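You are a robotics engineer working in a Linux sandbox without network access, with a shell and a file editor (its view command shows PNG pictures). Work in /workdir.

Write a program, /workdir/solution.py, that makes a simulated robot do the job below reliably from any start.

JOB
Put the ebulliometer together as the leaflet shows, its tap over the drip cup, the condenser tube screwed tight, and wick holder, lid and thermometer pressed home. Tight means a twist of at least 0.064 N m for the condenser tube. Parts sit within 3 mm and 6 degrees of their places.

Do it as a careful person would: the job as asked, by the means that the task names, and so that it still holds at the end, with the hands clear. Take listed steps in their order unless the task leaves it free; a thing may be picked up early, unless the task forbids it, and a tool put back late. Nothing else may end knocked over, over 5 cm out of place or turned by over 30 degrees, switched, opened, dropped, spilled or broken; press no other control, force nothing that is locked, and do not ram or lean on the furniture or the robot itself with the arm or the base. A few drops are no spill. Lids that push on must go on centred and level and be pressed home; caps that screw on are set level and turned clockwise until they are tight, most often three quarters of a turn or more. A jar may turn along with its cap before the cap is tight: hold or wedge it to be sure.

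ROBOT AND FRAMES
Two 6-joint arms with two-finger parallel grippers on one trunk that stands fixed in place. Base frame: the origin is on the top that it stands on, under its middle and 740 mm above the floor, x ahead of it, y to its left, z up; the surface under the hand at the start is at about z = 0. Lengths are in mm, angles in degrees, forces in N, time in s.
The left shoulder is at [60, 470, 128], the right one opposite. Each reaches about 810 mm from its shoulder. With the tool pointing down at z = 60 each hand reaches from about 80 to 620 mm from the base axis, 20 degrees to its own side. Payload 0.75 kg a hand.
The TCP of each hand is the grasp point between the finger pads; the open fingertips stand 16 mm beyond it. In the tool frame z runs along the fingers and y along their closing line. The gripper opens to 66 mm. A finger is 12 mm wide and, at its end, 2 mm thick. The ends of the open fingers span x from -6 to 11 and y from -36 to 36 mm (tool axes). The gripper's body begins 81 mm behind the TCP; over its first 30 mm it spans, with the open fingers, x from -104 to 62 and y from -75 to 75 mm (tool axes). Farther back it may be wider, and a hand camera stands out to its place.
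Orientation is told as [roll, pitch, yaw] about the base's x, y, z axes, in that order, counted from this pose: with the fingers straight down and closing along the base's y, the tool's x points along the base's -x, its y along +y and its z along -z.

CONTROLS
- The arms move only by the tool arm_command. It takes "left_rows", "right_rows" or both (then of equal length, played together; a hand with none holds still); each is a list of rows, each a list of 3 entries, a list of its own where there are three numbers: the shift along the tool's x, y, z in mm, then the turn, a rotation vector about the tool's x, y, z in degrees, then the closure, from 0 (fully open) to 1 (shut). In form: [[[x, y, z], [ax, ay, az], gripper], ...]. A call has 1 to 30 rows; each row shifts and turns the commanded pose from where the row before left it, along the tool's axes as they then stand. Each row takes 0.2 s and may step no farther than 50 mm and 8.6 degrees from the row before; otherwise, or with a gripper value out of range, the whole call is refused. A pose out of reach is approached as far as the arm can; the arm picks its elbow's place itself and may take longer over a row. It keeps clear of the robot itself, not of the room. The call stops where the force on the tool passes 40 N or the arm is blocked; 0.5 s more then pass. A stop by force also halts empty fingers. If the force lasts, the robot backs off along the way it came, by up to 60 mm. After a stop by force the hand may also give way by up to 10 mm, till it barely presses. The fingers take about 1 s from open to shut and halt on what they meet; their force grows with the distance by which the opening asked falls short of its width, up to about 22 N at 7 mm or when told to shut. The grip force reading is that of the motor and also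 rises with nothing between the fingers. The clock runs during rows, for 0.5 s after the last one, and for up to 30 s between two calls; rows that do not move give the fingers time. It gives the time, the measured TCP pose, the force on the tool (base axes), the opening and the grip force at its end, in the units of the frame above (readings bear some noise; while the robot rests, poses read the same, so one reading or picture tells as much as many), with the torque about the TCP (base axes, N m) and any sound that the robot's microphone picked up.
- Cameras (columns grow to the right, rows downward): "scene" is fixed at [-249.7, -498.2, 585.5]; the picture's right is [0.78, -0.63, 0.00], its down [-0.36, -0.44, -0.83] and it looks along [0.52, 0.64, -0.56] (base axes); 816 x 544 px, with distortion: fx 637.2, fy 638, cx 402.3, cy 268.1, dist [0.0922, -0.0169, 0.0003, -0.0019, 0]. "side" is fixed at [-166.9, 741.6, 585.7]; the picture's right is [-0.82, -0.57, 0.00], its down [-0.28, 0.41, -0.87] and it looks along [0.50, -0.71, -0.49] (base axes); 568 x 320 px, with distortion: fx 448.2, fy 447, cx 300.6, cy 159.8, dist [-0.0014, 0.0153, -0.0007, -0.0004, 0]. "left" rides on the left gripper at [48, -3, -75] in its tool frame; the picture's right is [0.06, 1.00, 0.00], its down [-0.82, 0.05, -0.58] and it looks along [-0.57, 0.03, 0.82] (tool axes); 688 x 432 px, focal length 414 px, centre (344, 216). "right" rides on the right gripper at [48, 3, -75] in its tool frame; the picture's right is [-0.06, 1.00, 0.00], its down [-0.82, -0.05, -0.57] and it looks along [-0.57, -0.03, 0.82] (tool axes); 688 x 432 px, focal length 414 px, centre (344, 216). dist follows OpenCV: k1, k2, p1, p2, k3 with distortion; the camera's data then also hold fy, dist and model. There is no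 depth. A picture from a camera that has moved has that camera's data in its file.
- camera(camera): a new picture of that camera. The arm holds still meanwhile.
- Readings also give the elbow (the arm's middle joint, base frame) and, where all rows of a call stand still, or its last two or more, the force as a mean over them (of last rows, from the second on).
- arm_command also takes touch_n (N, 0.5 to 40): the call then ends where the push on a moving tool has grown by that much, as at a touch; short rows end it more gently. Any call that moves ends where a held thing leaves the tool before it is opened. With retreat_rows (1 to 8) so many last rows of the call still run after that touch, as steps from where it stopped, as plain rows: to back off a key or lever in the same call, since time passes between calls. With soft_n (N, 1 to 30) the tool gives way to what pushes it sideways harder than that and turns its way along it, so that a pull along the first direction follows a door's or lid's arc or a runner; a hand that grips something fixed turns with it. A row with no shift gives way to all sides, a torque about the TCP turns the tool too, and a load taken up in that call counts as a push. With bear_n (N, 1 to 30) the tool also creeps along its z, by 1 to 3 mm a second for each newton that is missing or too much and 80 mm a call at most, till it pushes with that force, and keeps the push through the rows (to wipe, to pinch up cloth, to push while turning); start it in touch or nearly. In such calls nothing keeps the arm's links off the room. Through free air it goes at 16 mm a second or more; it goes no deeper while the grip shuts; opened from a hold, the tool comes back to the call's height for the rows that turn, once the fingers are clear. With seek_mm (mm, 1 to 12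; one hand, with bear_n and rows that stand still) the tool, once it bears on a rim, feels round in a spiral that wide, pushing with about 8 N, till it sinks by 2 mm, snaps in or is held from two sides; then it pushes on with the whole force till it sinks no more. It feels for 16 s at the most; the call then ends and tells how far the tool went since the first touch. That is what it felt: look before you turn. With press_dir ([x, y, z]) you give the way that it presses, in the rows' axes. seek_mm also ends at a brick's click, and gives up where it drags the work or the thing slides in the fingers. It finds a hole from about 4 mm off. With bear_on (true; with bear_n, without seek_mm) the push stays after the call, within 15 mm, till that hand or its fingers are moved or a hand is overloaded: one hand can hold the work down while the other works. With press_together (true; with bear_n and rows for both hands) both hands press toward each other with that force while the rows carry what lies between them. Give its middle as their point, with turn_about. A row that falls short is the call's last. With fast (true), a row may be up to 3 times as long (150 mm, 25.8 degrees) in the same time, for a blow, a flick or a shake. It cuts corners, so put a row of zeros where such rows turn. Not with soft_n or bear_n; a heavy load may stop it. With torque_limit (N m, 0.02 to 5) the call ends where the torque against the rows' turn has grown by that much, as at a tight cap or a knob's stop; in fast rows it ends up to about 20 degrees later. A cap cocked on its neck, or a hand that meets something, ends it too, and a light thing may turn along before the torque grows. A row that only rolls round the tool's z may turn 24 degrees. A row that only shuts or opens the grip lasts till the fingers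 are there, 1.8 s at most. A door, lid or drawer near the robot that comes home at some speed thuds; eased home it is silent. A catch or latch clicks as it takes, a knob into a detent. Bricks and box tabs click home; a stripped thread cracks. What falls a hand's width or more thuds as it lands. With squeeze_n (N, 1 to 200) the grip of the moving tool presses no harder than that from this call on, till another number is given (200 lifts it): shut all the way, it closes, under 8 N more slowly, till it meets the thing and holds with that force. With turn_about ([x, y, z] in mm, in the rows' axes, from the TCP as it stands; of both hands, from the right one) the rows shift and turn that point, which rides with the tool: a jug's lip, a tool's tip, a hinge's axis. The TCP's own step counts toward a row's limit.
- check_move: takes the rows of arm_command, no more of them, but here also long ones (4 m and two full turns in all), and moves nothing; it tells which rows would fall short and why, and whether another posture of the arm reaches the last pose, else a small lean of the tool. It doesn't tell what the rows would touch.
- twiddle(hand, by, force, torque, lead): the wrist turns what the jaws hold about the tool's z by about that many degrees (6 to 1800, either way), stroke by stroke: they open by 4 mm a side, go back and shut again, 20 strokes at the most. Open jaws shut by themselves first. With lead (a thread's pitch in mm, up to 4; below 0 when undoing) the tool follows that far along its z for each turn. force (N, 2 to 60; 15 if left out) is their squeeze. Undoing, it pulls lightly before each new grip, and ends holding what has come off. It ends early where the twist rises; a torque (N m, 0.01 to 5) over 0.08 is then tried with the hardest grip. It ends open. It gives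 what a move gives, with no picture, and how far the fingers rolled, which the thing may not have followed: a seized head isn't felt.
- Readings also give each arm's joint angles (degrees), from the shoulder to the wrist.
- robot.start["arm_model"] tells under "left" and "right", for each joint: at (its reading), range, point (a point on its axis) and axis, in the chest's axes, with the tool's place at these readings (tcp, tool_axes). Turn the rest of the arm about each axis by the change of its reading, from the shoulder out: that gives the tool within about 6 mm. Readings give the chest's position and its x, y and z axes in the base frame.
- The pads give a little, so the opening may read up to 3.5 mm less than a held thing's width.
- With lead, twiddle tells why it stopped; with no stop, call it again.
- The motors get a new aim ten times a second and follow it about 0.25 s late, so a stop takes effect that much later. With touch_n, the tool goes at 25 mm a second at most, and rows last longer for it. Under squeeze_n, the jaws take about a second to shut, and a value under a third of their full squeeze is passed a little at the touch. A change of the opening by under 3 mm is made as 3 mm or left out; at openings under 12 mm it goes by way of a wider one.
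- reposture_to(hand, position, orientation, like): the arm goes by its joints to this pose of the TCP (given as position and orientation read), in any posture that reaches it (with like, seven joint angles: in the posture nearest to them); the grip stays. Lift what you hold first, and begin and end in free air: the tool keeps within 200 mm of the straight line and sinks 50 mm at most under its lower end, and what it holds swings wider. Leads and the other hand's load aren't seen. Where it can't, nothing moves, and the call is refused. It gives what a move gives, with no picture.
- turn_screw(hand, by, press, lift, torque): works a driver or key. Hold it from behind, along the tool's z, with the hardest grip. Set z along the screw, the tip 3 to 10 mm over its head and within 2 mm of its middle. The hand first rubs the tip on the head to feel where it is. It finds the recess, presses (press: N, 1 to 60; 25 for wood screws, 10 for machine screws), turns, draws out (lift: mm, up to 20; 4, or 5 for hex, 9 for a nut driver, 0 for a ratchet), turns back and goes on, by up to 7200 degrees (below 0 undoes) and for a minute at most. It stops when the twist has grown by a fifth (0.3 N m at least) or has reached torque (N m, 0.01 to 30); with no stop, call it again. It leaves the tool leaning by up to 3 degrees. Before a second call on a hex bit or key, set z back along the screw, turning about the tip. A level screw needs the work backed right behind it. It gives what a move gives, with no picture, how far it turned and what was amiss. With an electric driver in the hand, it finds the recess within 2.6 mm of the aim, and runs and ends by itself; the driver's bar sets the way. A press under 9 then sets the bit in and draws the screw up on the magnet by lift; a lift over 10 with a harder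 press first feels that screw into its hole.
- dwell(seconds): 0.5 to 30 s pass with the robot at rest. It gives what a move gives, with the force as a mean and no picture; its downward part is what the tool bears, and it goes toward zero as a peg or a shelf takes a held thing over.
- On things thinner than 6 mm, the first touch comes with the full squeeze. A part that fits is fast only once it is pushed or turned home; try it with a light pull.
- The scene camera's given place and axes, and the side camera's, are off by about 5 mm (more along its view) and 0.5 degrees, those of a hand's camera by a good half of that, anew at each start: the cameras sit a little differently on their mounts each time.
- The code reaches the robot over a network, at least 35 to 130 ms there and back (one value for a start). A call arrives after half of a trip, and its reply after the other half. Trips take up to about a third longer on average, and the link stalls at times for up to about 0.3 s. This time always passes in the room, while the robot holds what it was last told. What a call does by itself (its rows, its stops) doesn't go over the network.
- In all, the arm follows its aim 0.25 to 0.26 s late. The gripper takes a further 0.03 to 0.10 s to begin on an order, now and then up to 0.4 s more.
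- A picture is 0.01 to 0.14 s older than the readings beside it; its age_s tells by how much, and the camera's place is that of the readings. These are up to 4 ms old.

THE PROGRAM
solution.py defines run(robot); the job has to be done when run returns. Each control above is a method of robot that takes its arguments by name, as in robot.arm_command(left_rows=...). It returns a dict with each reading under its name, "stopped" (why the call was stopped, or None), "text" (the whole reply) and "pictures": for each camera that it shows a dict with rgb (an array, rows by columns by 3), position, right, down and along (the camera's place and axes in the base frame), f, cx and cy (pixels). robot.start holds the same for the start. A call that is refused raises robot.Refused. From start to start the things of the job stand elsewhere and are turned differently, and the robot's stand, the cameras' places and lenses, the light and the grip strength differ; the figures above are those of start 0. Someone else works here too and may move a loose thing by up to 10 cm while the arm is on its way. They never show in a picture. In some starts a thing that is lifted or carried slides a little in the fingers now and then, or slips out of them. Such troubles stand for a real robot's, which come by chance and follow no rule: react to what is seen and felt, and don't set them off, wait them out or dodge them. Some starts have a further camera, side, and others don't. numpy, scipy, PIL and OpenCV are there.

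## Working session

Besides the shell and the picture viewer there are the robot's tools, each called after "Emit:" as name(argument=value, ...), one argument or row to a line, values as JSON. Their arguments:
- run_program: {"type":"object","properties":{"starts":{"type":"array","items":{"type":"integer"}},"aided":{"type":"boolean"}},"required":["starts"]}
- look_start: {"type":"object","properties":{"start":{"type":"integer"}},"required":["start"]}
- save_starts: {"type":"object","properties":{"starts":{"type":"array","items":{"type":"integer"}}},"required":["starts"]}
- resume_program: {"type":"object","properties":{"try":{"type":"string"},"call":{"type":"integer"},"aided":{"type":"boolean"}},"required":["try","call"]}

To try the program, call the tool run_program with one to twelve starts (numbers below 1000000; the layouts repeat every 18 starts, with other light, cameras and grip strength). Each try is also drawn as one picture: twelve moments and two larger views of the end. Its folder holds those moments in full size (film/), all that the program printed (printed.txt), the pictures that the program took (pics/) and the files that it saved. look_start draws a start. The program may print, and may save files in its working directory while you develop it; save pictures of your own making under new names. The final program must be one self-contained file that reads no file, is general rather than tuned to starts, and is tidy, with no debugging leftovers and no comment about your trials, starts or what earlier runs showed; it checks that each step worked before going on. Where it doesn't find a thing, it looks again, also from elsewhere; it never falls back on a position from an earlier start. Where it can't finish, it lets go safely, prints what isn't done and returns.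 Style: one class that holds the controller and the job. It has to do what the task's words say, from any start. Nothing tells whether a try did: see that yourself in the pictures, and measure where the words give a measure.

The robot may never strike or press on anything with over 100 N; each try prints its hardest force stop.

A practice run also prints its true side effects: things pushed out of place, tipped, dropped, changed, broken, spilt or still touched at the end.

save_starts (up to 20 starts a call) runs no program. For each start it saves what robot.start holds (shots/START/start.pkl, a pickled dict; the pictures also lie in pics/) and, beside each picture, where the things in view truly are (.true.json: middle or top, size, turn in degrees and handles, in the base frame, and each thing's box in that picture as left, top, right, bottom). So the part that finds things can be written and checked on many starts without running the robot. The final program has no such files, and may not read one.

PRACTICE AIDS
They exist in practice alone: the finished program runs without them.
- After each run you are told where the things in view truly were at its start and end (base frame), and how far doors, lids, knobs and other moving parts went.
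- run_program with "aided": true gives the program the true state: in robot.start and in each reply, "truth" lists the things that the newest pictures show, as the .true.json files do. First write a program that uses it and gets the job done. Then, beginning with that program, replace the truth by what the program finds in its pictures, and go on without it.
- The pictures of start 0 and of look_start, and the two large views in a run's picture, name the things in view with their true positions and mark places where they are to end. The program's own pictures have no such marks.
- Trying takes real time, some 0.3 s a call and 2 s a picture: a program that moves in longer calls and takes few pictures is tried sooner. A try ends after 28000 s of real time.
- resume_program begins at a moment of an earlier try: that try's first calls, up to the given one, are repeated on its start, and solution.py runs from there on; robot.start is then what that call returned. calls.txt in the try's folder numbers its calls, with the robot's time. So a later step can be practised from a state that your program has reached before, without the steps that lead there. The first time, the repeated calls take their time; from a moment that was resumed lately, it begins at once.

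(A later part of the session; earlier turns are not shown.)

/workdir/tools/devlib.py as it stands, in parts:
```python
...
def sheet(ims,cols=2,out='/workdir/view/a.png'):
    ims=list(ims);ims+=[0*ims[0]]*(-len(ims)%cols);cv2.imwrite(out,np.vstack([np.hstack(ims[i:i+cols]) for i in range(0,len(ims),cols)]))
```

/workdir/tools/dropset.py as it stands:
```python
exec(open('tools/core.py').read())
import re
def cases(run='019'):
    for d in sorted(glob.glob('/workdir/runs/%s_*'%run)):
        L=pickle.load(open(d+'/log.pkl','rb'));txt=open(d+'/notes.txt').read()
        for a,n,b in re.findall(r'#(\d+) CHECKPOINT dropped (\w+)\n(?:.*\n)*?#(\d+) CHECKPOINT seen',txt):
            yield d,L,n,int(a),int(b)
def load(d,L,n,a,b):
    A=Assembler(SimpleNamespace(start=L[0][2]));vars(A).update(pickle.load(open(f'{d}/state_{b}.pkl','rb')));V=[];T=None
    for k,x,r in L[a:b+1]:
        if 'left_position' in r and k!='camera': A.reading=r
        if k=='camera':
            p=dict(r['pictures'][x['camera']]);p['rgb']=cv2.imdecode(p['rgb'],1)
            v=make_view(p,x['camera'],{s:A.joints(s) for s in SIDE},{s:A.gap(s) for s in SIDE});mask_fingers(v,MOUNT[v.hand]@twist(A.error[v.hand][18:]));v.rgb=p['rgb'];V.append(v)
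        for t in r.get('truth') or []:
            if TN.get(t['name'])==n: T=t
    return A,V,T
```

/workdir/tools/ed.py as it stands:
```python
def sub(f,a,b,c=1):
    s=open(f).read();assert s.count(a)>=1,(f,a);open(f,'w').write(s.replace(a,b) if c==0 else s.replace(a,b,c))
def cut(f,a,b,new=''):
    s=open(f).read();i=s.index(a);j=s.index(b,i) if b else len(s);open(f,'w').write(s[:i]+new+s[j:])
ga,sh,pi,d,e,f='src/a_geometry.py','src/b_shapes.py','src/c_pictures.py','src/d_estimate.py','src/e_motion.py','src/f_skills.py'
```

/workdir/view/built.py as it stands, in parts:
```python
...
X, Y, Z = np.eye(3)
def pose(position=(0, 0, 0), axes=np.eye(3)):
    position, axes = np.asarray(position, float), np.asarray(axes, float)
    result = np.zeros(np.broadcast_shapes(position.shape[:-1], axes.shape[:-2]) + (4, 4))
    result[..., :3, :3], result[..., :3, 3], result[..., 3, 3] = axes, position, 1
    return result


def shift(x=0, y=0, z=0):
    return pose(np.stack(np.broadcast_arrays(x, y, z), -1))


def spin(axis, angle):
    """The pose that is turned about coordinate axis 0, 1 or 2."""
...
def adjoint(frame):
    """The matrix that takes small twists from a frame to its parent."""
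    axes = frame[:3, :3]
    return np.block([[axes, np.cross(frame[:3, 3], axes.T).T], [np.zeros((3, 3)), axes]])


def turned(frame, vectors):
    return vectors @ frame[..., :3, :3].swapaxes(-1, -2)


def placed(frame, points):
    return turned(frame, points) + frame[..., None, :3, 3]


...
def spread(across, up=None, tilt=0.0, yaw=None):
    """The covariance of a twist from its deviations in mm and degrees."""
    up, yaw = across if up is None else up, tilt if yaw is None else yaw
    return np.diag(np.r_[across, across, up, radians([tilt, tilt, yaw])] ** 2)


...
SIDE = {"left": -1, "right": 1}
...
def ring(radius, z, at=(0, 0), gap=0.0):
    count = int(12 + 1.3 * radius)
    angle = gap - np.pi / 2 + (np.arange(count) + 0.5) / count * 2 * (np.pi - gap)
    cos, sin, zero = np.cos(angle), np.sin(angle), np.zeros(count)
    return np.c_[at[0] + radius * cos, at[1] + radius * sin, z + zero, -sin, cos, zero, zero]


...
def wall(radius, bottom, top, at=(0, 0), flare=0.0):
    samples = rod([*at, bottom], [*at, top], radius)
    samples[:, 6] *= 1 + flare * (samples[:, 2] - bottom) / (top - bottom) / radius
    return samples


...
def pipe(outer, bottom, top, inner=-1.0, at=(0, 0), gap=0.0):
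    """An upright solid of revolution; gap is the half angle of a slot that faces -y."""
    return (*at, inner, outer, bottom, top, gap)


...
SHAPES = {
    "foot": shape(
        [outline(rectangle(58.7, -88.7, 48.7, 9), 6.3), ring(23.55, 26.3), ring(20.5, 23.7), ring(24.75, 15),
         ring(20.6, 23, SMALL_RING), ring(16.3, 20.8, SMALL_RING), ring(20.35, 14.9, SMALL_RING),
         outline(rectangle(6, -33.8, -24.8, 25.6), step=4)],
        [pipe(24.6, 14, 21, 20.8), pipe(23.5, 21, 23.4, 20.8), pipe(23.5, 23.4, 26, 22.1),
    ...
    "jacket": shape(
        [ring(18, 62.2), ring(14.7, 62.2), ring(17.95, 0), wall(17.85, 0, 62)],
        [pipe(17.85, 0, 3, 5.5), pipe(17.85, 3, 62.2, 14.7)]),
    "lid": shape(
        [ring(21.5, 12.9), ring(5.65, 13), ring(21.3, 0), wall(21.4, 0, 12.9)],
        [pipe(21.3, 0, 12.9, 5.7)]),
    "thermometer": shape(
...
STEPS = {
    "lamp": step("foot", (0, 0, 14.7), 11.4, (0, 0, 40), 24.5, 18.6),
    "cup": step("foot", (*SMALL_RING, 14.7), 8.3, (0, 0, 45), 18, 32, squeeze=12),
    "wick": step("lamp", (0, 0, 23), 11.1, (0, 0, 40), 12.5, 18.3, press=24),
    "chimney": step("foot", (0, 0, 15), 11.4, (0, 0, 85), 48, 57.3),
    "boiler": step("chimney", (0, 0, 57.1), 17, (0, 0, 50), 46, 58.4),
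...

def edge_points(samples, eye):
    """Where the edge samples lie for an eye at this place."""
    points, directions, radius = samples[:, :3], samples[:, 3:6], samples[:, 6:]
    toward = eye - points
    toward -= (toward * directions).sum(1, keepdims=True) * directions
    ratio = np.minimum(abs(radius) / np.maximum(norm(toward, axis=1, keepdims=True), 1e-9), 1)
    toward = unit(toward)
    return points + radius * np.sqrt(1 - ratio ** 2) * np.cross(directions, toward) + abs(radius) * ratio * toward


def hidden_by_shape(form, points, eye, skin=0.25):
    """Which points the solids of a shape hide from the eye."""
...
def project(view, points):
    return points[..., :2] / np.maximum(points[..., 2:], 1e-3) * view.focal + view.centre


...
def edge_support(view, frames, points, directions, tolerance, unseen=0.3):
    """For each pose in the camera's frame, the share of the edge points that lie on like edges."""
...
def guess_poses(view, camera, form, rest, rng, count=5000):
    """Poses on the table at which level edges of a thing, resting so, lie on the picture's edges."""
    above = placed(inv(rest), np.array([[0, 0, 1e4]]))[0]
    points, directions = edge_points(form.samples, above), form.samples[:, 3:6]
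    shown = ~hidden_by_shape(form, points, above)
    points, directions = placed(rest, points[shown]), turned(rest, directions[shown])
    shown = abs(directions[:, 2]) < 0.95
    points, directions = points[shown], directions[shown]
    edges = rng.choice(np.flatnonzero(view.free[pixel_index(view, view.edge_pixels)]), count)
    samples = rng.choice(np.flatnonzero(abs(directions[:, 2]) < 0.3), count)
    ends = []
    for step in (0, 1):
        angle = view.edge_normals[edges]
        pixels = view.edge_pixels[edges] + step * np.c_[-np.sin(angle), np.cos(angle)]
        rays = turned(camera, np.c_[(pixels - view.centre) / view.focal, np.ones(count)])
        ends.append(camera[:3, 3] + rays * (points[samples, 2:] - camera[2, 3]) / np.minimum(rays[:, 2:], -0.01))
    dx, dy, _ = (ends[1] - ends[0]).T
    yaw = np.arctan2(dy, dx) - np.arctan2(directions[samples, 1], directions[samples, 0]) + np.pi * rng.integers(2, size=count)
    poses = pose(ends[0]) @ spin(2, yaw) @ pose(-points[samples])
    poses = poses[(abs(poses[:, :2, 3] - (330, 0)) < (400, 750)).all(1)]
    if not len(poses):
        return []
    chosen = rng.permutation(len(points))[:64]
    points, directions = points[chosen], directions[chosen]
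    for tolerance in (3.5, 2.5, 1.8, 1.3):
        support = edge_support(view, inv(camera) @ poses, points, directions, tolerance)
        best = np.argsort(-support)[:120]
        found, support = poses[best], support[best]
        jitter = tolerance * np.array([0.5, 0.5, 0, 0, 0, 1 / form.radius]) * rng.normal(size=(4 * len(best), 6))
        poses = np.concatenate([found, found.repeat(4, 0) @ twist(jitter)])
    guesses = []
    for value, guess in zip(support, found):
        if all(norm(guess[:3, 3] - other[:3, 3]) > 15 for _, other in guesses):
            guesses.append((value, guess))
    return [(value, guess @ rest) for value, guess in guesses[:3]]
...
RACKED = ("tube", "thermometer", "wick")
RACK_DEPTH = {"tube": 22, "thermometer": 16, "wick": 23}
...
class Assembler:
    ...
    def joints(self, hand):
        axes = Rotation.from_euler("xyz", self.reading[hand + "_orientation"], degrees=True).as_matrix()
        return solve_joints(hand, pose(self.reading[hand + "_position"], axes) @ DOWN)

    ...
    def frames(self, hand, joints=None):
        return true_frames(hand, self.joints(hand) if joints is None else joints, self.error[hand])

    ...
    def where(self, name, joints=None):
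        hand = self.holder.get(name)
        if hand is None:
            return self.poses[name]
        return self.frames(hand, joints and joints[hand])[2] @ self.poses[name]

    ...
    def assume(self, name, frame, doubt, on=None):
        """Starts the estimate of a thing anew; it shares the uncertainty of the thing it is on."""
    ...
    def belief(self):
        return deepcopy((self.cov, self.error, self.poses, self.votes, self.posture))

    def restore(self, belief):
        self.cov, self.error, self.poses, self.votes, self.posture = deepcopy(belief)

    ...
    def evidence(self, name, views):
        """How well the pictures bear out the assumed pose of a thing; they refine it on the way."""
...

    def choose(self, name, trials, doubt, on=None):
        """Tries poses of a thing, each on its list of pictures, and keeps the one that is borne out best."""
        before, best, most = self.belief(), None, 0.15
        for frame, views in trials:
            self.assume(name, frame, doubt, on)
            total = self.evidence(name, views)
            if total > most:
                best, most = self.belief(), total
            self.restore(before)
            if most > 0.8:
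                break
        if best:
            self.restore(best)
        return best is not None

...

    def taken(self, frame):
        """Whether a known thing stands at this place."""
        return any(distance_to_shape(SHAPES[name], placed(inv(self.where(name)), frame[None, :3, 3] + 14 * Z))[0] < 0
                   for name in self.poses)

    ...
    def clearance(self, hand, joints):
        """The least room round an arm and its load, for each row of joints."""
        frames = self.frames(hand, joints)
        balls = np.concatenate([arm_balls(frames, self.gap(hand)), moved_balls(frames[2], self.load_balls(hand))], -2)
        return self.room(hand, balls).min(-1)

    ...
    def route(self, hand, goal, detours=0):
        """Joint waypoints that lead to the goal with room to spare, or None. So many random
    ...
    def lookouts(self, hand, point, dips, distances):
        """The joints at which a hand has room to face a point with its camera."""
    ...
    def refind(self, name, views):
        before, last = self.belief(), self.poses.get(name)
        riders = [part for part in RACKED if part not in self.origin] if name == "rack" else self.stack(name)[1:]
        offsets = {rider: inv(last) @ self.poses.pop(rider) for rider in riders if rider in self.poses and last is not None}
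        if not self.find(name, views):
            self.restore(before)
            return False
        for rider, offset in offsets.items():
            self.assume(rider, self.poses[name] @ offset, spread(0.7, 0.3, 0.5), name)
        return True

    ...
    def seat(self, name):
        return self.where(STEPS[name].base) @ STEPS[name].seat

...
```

View /workdir/view/a.png

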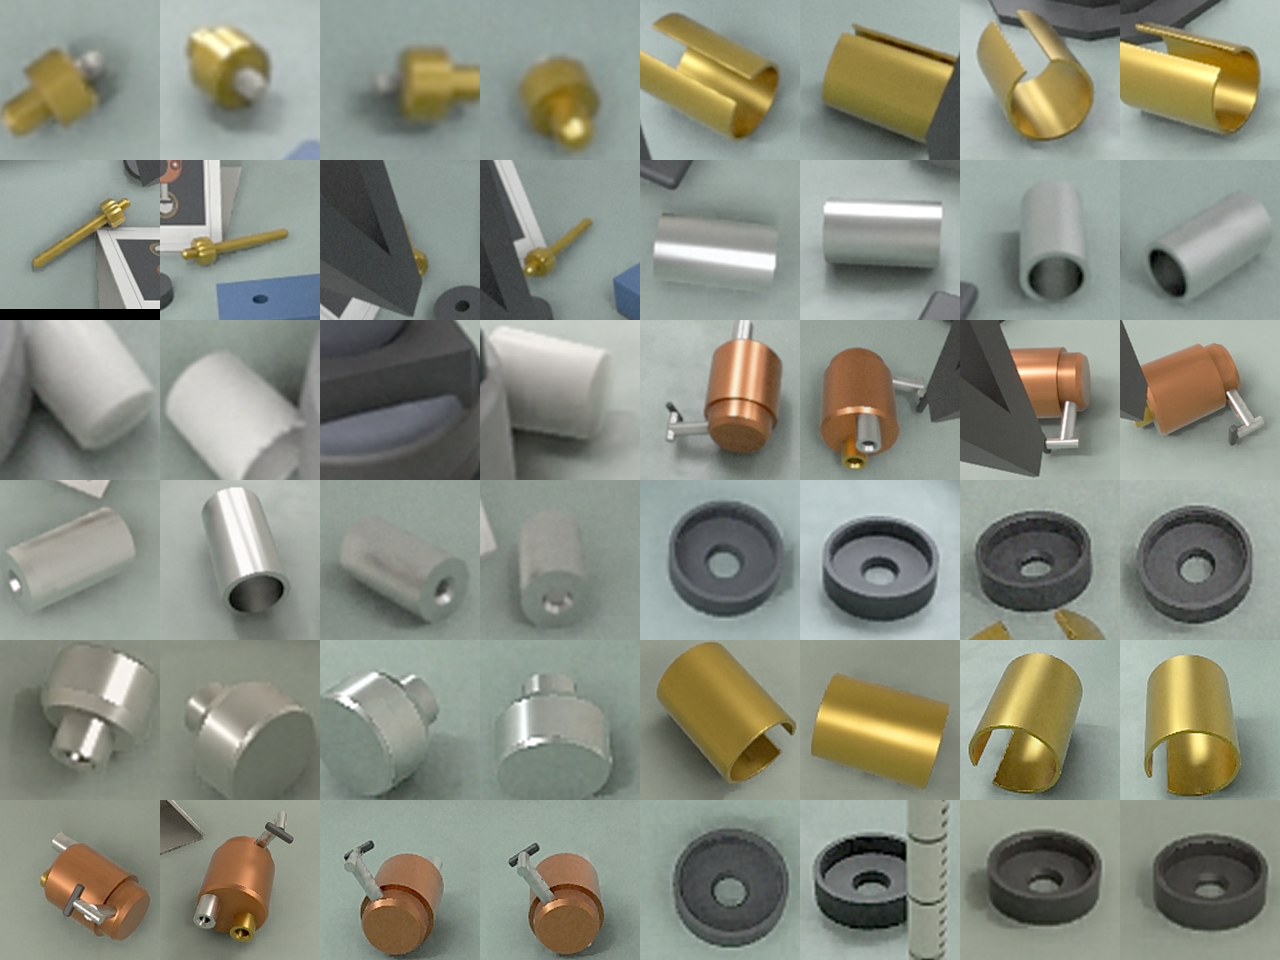

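```bash
cd /workdir && export OMP_NUM_THREADS=1 && cat > /tmp/e.py <<'E'
exec(open('tools/ed.py').read())
sub(sh,"[ring(18, 62.2), ring(14.7, 62.2), ring(17.95, 0), wall(17.85, 0, 62)]","[ring(18, 62.2), ring(14.7, 62.2), ring(17.95, 0), ring(6.5, 0), wall(17.85, 0, 62)]")
sub(sh,'''[ring(21.5, 12.9), ring(5.65, 13), ring(21.3, 0), wall(21.4, 0, 12.9)],
        [pipe(21.3, 0, 12.9, 5.7)]),''','''[ring(21.5, 12.9), ring(5.65, 13), ring(21.3, 0), ring(18.4, 0), wall(21.4, 0, 12.9)],
        [pipe(21.3, 0, 8, 18.4), pipe(21.3, 8, 12.9, 5.7)]),''')
sub(sh,'''def edge_points(samples, eye):
    """Where the edge samples lie for an eye at this place."""
    points, directions, radius = samples[:, :3], samples[:, 3:6], samples[:, 6:]
    toward = eye - points
    toward -= (toward * directions).sum(1, keepdims=True) * directions
    ratio = np.minimum(abs(radius) / np.maximum(norm(toward, axis=1, keepdims=True), 1e-9), 1)
''','''def resting(name, tilt, roll=0):
    """The pose of a part that rests on the table, tilted and rolled by so many degrees."""
    frame = spin(1, radians(tilt)) @ spin(2, radians(roll))
    return shift(z=-placed(frame, SHAPES[name].samples[:, :3])[:, 2].min()) @ frame


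# How each part may come to rest when it falls over; the first pose is one on its side.
TOPPLED = {name: [resting(name, tilt, roll) for tilt in tilts for roll in rolls] for name, tilts, rolls in [
    ("lamp", (90, 122), [0]), ("cup", (87.5, 180), [0]), ("wick", (90, 63), [0]), ("chimney", [90], (-90, 90)),
    ("boiler", [90], (0, -60, -120, -180)), ("tube", [95], [0]), ("jacket", (90, 180), [0]), ("lid", (90, 180), [0]),
    ("thermometer", [91.5], [0])]}


def edge_points(samples, eye):
    """Where the edge samples lie for an eye at this place."""
    points, directions, radius = samples[:, :3], samples[:, 3:6], samples[:, 6:]
    toward = eye - points
    toward -= (toward * directions).sum(-1, keepdims=True) * directions
    ratio = np.minimum(abs(radius) / np.maximum(norm(toward, axis=-1, keepdims=True), 1e-9), 1)
''')
cut(pi,'''    above = placed(inv(rest)''','''    edges = rng.choice(''','''    above = placed(inv(rest), 1e4 * Z[None])[0]
    shown = form.samples[~hidden_by_shape(form, edge_points(form.samples, above), above)]
    shown = np.c_[placed(rest, shown[:, :3]), turned(rest, shown[:, 3:6]), shown[:, 6]]
    shown = shown[abs(shown[:, 5]) < 0.95]
    points, directions = edge_points(shown, 1e4 * Z), shown[:, 3:6]
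''')
sub(pi,'''    chosen = rng.permutation(len(points))[:64]
    points, directions = points[chosen], directions[chosen]
    for tolerance in (3.5, 2.5, 1.8, 1.3):
        support = edge_support(view, inv(camera) @ poses, points, directions, tolerance)
''','''    shown = rng.permutation(shown)[:64]
    for tolerance in (3.5, 2.5, 1.8, 1.3):
        points = edge_points(shown, (inv(poses) @ camera)[:, None, :3, 3]) if shown[:, 6].any() else shown[:, :3]
        support = edge_support(view, inv(camera) @ poses, points, shown[:, 3:6], tolerance)
''')
cut(d,'''    def choose(self''','''    def taken(self''','''    def choose(self, name, trials, doubt, on=None, enough=0.8):
        """Tries poses of a thing, each on its list of pictures, and keeps the one that is borne out best.
        The doubt is given in level axes."""
        before, best, most = self.belief(), None, 0.15
        for frame, views in trials:
            level = adjoint(inv(pose(axes=frame[:3, :3])))
            self.assume(name, frame, level @ doubt @ level.T, on)
            total = self.evidence(name, views)
            if total > most:
                best, most = self.belief(), total
            self.restore(before)
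            if most > enough:
                break
        if best:
            self.restore(best)
        self.most = most
        return best is not None

    def find(self, name, views, toppled=()):
        """Looks for a thing in its seat, in the rack and on the table, there also in these other poses."""
        self.poses.pop(name, None)
        if name in self.origin and self.choose(name, [(self.seat(name) @ shift(z=STEPS[name].entry / 2), views)],
                                               spread(2, STEPS[name].entry / 2, 4), STEPS[name].base):
            return True
        if name in RACKED and "rack" in self.poses:
            holes = [self.poses["rack"] @ shift(x, 0, RACK_DEPTH[name]) for x in (-65, 0, 65)]
            filled = [self.where(other) for other in RACKED if other in self.poses]
            if self.choose(name, [(hole, views) for hole in holes if all(norm(hole - other) > 30 for other in filled)],
                           spread(0.5, 0.4, 0.4, 0), "rack"):
                return True
        guesses = [(support, frame, view) for rest in [np.eye(4)] * (name not in RACKED) + list(toppled) for view in views
                   for support, frame in guess_poses(view, self.frames(view.hand, view.joints[view.hand])[3], SHAPES[name],
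                                                     rest, self.rng) if not self.taken(frame)]
        guesses.sort(key=lambda guess: -guess[0])
        self.guesses = guesses
        trials = [(frame, [view] + [other for other in views if other is not view]) for _, frame, view in guesses[:8 + 6 * len(toppled)]]
        if toppled:
            return self.choose(name, trials, spread(8, 0.5, 1, 6), enough=np.inf)
        return self.choose(name, trials, spread(15, 0.05, 0.05, 0 if SHAPES[name].round else 6))

''')
sub(e,"if not self.find(name, views):","if not self.find(name, views, () if name in self.built else TOPPLED.get(name, ())):")
E
python3 /tmp/e.py; cat > tools/t7.py <<'E'
exec(open('tools/dropset.py').read())
part=int(sys.argv[1]);only=sys.argv[2:]
for i,(d,L,n,a,b) in enumerate(cases()):
    if i%2!=part or (only and n not in only): continue
    A,V,T=load(d,L,n,a,b);t0=time.time();ok=A.find(n,V,TOPPLED[n]);s='%s %s z%d tilt %d: '%(d[-2:].strip('t'),n,T['centre'][2],T['tilt'])
    mid=np.array([[0,-17*(n=='boiler'),SHAPES[n].height/2]])
    near=[(k,g[0]) for k,g in enumerate(A.guesses) if norm(placed(g[1],mid)[0]-T['centre'])<14 and abs(np.degrees(np.arccos(g[1][2,2]))-T['tilt'])<10][:2] if hasattr(A,'guesses') else []
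    if ok: w=A.where(n);s+='miss %.0f tilt %.0f ev %.2f'%(norm(placed(w,mid)[0]-T['centre']),np.degrees(np.arccos(w[2,2].clip(-1,1))),A.most)
    else: s+='NONE'
    print(s,'| guesses',np.round(near,2).tolist(),'%d views %.0fs'%(len(V),time.time()-t0),flush=True)
E
(python3 tools/t7.py 0 > /tmp/o0 2>&1 & python3 tools/t7.py 1 > /tmp/o1 2>&1; wait); cat /tmp/o0 /tmp/o1 | sort -k2,2 -s
```

```text
                                            ~~~~~~^^^^^^^^^^^^^^^^
                                                   ~~~~~~~~~^^^^^^
           ~~~~~~~~~~^^^^^^^^^^^^^^^^^^
           ~~~~~~~~~~^^^^^^
                                            ~~~~~~^^^^^^^^^^^^^^^^
                                                   ~~~~~~~~~^^^^^^
           ~~~~~~~~~~^^^^^^^^^^^^^^^^^^
           ~~~~~~~~~~^^^^^^
  File "/workdir/tools/t7.py", line 5, in <module>
  File "/workdir/tools/t7.py", line 5, in <module>
  File "/workdir/view/built.py", line 886, in find
  File "/workdir/view/built.py", line 1150, in seat
  File "/workdir/view/built.py", line 637, in where
  File "/workdir/view/built.py", line 886, in find
  File "/workdir/view/built.py", line 1150, in seat
  File "/workdir/view/built.py", line 637, in where
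    A,V,T=load(d,L,n,a,b);t0=time.time();ok=A.find(n,V,TOPPLED[n]);s='%s %s z%d tilt %d: '%(d[-2:].strip('t'),n,T['centre'][2],T['tilt'])
    A,V,T=load(d,L,n,a,b);t0=time.time();ok=A.find(n,V,TOPPLED[n]);s='%s %s z%d tilt %d: '%(d[-2:].strip('t'),n,T['centre'][2],T['tilt'])
KeyError: 'boiler'
KeyError: 'lamp'
Traceback (most recent call last):
Traceback (most recent call last):
0 chimney z28 tilt 90: miss 5 tilt 90 ev 1.29 | guesses [[0.0, 0.73], [1.0, 0.66]] 4 views 20s
0 cup z16 tilt 88: miss 5 tilt 88 ev 0.99 | guesses [[1.0, 0.8], [2.0, 0.74]] 4 views 2s
0 lamp z17 tilt 0: miss 4 tilt 0 ev 0.95 | guesses [[0.0, 0.8], [1.0, 0.76]] 4 views 2s
    if name in self.origin and self.choose(name, [(self.seat(name) @ shift(z=STEPS[name].entry / 2), views)],
    if name in self.origin and self.choose(name, [(self.seat(name) @ shift(z=STEPS[name].entry / 2), views)],
    return self.poses[name]
    return self.poses[name]
    return self.where(STEPS[name].base) @ STEPS[name].seat
    return self.where(STEPS[name].base) @ STEPS[name].seat
```

```bash
cd /workdir && export OMP_NUM_THREADS=1 && sed -i 's/t0=time.time();ok=/t0=time.time();A.origin={};ok=/' tools/t7.py && (python3 tools/t7.py 0 > /tmp/o0 2>&1 & python3 tools/t7.py 1 > /tmp/o1 2>&1; wait); cat /tmp/o0 /tmp/o1 | sort -k2,2 -s
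```

```text
/workdir/tools/t7.py:7: RuntimeWarning: invalid value encountered in arccos
/workdir/tools/t7.py:7: RuntimeWarning: invalid value encountered in arccos
0 boiler z38 tilt 90: miss 5 tilt 90 ev 0.34 | guesses [[4.0, 0.53], [8.0, 0.49]] 2 views 9s
1 boiler z46 tilt 90: miss 7 tilt 89 ev 0.67 | guesses [[16.0, 0.42], [26.0, 0.38]] 4 views 14s
5 boiler z47 tilt 0: miss 2 tilt 0 ev 0.48 | guesses [[0.0, 0.61], [1.0, 0.6]] 2 views 11s
8 boiler z43 tilt 90: miss 7 tilt 90 ev 1.04 | guesses [[2.0, 0.55], [37.0, 0.42]] 4 views 14s
10 boiler z38 tilt 90: miss 8 tilt 90 ev 0.61 | guesses [[5.0, 0.46], [14.0, 0.44]] 4 views 12s
13 boiler z32 tilt 90: miss 5 tilt 90 ev 0.86 | guesses [[0.0, 0.6], [1.0, 0.55]] 4 views 10s
2 boiler z26 tilt 90: miss 11 tilt 90 ev 0.68 | guesses [[1.0, 0.6], [10.0, 0.45]] 4 views 17s
7 boiler z47 tilt 0: miss 2 tilt 0 ev 1.00 | guesses [[0.0, 0.77], [1.0, 0.63]] 4 views 18s
10 chimney z28 tilt 90: miss 7 tilt 90 ev 1.10 | guesses [[0.0, 0.7], [1.0, 0.63]] 4 views 18s
13 chimney z28 tilt 90: miss 3 tilt 90 ev 1.12 | guesses [[0.0, 0.79], [1.0, 0.76]] 4 views 17s
2 chimney z28 tilt 90: miss 14 tilt 90 ev 1.11 | guesses [[1.0, 0.64], [2.0, 0.61]] 4 views 20s
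7 chimney z28 tilt 90: miss 2 tilt 90 ev 1.19 | guesses [[0.0, 0.71], [1.0, 0.64]] 4 views 16s
0 chimney z28 tilt 90: miss 5 tilt 90 ev 1.30 | guesses [[0.0, 0.7], [1.0, 0.59]] 4 views 15s
1 chimney z28 tilt 90: miss 8 tilt 90 ev 1.06 | guesses [[0.0, 0.7], [1.0, 0.65]] 4 views 19s
5 chimney z28 tilt 90: miss 1 tilt 91 ev 0.87 | guesses [[0.0, 0.68], [1.0, 0.64]] 4 views 25s
8 chimney z29 tilt 90: miss 7 tilt 90 ev 1.35 | guesses [[0.0, 0.73], [1.0, 0.71]] 4 views 22s
10 cup z19 tilt 0: miss 7 tilt 0 ev 1.26 | guesses [[0.0, 0.91], [1.0, 0.91]] 4 views 2s
13 cup z19 tilt 0: miss 4 tilt 0 ev 1.29 | guesses [[0.0, 0.91], [1.0, 0.9]] 4 views 2s
2 cup z15 tilt 88: miss 9 tilt 87 ev 0.56 | guesses [[1.0, 0.83]] 4 views 1s
7 cup z16 tilt 88: miss 3 tilt 87 ev 1.19 | guesses [[0.0, 0.83], [1.0, 0.79]] 4 views 2s
0 cup z16 tilt 88: miss 5 tilt 88 ev 0.97 | guesses [[1.0, 0.8], [3.0, 0.73]] 4 views 2s
5 cup z16 tilt 88: miss 228 tilt 88 ev 0.43 | guesses [] 2 views 1s
8 cup z16 tilt 88: miss 6 tilt 87 ev 0.55 | guesses [[0.0, 0.72], [1.0, 0.71]] 2 views 1s
  near=[(k,g[0]) for k,g in enumerate(A.guesses) if norm(placed(g[1],mid)[0]-T['centre'])<14 and abs(np.degrees(np.arccos(g[1][2,2]))-T['tilt'])<10][:2] if hasattr(A,'guesses') else []
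  near=[(k,g[0]) for k,g in enumerate(A.guesses) if norm(placed(g[1],mid)[0]-T['centre'])<14 and abs(np.degrees(np.arccos(g[1][2,2]))-T['tilt'])<10][:2] if hasattr(A,'guesses') else []
0 jacket z33 tilt 90: miss 560 tilt 91 ev 0.18 | guesses [] 4 views 2s
1 jacket z18 tilt 90: miss 7 tilt 90 ev 0.59 | guesses [[1.0, 0.64], [2.0, 0.62]] 4 views 2s
5 jacket z18 tilt 90: miss 97 tilt 90 ev 0.37 | guesses [] 4 views 2s
8 jacket z31 tilt 0: miss 6 tilt 0 ev 1.11 | guesses [[0.0, 0.78], [1.0, 0.76]] 4 views 2s
10 jacket z18 tilt 90: miss 7 tilt 90 ev 0.72 | guesses [] 4 views 2s
13 jacket z18 tilt 90: miss 7 tilt 91 ev 0.50 | guesses [[0.0, 0.61], [1.0, 0.6]] 2 views 1s
2 jacket z18 tilt 90: miss 8 tilt 90 ev 0.80 | guesses [[2.0, 0.63], [6.0, 0.6]] 4 views 2s
7 jacket z31 tilt 0: miss 2 tilt 0 ev 0.89 | guesses [[0.0, 0.8], [1.0, 0.72]] 4 views 2s
0 lamp z17 tilt 0: miss 5 tilt 0 ev 0.94 | guesses [[0.0, 0.76], [1.0, 0.75]] 4 views 2s
5 lamp z16 tilt 122: NONE | guesses [] 4 views 2s
8 lamp z19 tilt 90: miss 318 tilt 89 ev 0.26 | guesses [] 4 views 2s
1 lamp z17 tilt 0: miss 7 tilt 1 ev 0.60 | guesses [[0.0, 0.75], [4.0, 0.7]] 4 views 2s
10 lamp z17 tilt 0: miss 7 tilt 0 ev 0.79 | guesses [[0.0, 0.76], [2.0, 0.73]] 4 views 2s
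2 lamp z-721 tilt 90: miss 893 tilt 123 ev 0.21 | guesses [] 4 views 2s
7 lamp z16 tilt 122: miss 3 tilt 122 ev 0.30 | guesses [[2.0, 0.64], [8.0, 0.6]] 4 views 2s
10 lid z16 tilt 153: miss 469 tilt 90 ev 0.44 | guesses [] 4 views 2s
2 lid z7 tilt 0: miss 7 tilt 0 ev 1.56 | guesses [[2.0, 0.81], [3.0, 0.8]] 4 views 1s
7 lid z7 tilt 180: miss 2 tilt 179 ev 1.07 | guesses [[0.0, 0.88], [1.0, 0.86]] 4 views 2s
0 lid z7 tilt 0: miss 4 tilt 0 ev 1.52 | guesses [[0.0, 0.85], [1.0, 0.81]] 4 views 2s
1 lid z7 tilt 0: miss 8 tilt 0 ev 1.61 | guesses [[0.0, 0.85], [1.0, 0.83]] 4 views 2s
5 lid z7 tilt 0: miss 1 tilt 0 ev 1.72 | guesses [[3.0, 0.86], [5.0, 0.85]] 4 views 2s
8 lid z7 tilt 180: miss 4 tilt 180 ev 1.14 | guesses [[0.0, 0.86], [2.0, 0.85]] 4 views 2s
0 thermometer z23 tilt 77: NONE | guesses [] 2 views 1s
1 thermometer z6 tilt 92: NONE | guesses [] 0 views 0s
13 thermometer z6 tilt 92: miss 7 tilt 92 ev 0.55 | guesses [[0.0, 0.73], [3.0, 0.65]] 2 views 1s
5 thermometer z6 tilt 92: miss 2 tilt 92 ev 1.13 | guesses [[0.0, 0.82], [1.0, 0.7]] 4 views 1s
8 thermometer z6 tilt 92: miss 4 tilt 92 ev 0.55 | guesses [[0.0, 0.69], [5.0, 0.57]] 2 views 1s
10 thermometer z6 tilt 92: NONE | guesses [] 2 views 1s
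2 thermometer z39 tilt 93: miss 296 tilt 92 ev 0.28 | guesses [] 2 views 0s
7 thermometer z21 tilt 101: NONE | guesses [] 0 views 0s
10 tube z86 tilt 0: NONE | guesses [] 4 views 1s
13 tube z10 tilt 95: miss 6 tilt 95 ev 0.88 | guesses [[1.0, 0.61], [2.0, 0.6]] 4 views 1s
2 tube z10 tilt 95: miss 8 tilt 95 ev 0.44 | guesses [[0.0, 0.66], [1.0, 0.61]] 4 views 1s
7 tube z57 tilt 73: NONE | guesses [] 0 views 0s
0 tube z10 tilt 95: miss 4 tilt 95 ev 0.31 | guesses [[0.0, 0.69], [1.0, 0.68]] 2 views 1s
1 tube z10 tilt 95: miss 7 tilt 95 ev 0.49 | guesses [[0.0, 0.63], [2.0, 0.59]] 4 views 1s
5 tube z31 tilt 59: NONE | guesses [] 4 views 1s
8 tube z10 tilt 95: miss 4 tilt 95 ev 0.51 | guesses [[0.0, 0.73], [1.0, 0.66]] 4 views 1s
0 wick z44 tilt 69: NONE | guesses [] 4 views 1s
1 wick z10 tilt 90: miss 324 tilt 90 ev 0.26 | guesses [] 4 views 1s
5 wick z10 tilt 63: miss 1 tilt 61 ev 0.40 | guesses [[4.0, 0.71]] 4 views 2s
8 wick z10 tilt 63: miss 5 tilt 62 ev 0.50 | guesses [[3.0, 0.67], [8.0, 0.61]] 4 views 1s
10 wick z10 tilt 63: NONE | guesses [[2.0, 0.62], [9.0, 0.56]] 4 views 2s
13 wick z10 tilt 90: NONE | guesses [] 4 views 2s
2 wick z10 tilt 90: miss 129 tilt 63 ev 0.21 | guesses [[5.0, 0.62]] 4 views 2s
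7 wick z44 tilt 90: NONE | guesses [] 2 views 1s
```

```bash
cd /workdir && export OMP_NUM_THREADS=1 && cat > /tmp/a.py <<'E'
exec(open('tools/dropset.py').read())
ims=[]
for d,L,n,a,b in cases():
    k=d[-2:].strip('t')
    if (n,k) in [('thermometer','1'),('tube','7'),('cup','5'),('boiler','0'),('tube','0')]:
        A,V,T=load(d,L,n,a,b);vars(A).update(pickle.load(open(f'{d}/state_{a}.pkl','rb')));A.reading=L[a][2]
        p=A.poses[n][:3,3]*[1,1,0]
        for h in SIDE:
            o=A.lookouts(h,p,(40,55,70),(330,400));print(n,k,p,h,len(o),'room now %.0f'%A.clearance(h,A.joints(h)[None])[0],[A.route(h,x) is not None for x in o[::max(1,len(o)//6)]])
    if (n,k) in [('lamp','8'),('wick','1'),('wick','13'),('wick','2'),('lamp','5'),('wick','10')]:
        A,V,T=load(d,L,n,a,b)
        for v in (V+V)[:4]:
            p=placed(inv(A.frames(v.hand,v.joints[v.hand])[3]),np.array([T['centre']]))[0];u=project(v,p);sc=2.5
            im=(255*(v.rgb[...,::-1]/255.)**.6).astype(np.uint8);im[v.edge_pixels[:,1],v.edge_pixels[:,0]]=(255,0,255)
            ims.append(cv2.warpAffine(im,np.array([[-sc,0,80+sc*u[0]],[0,-sc,80+sc*u[1]]]),(160,160),flags=cv2.INTER_NEAREST))
sheet(ims,8)
E
python3 /tmp/a.py
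```

```text
boiler 0 [383.01 390.09   0.  ] left 70 room now -56 [False, False, False, True, False, False, False]
boiler 0 [383.01 390.09   0.  ] right 0 room now 84 []
tube 0 [ 341.87 -120.74    0.  ] left 6 room now 87 [True, True, True, True, True, True]
tube 0 [ 341.87 -120.74    0.  ] right 56 room now -32 [True, False, False, False, False, False, True]
thermometer 1 [ 402.78 -397.23    0.  ] left 0 room now 86 []
thermometer 1 [ 402.78 -397.23    0.  ] right 47 room now -31 [False, True, False, False, False, True, False]
cup 5 [265.97 334.96   0.  ] left 120 room now -43 [True, True, True, True, True, True]
cup 5 [265.97 334.96   0.  ] right 0 room now 87 []
tube 7 [ 383.89 -369.96    0.  ] left 0 room now 85 []
tube 7 [ 383.89 -369.96    0.  ] right 67 room now -33 [False, False, False, False, False, False, False]
```

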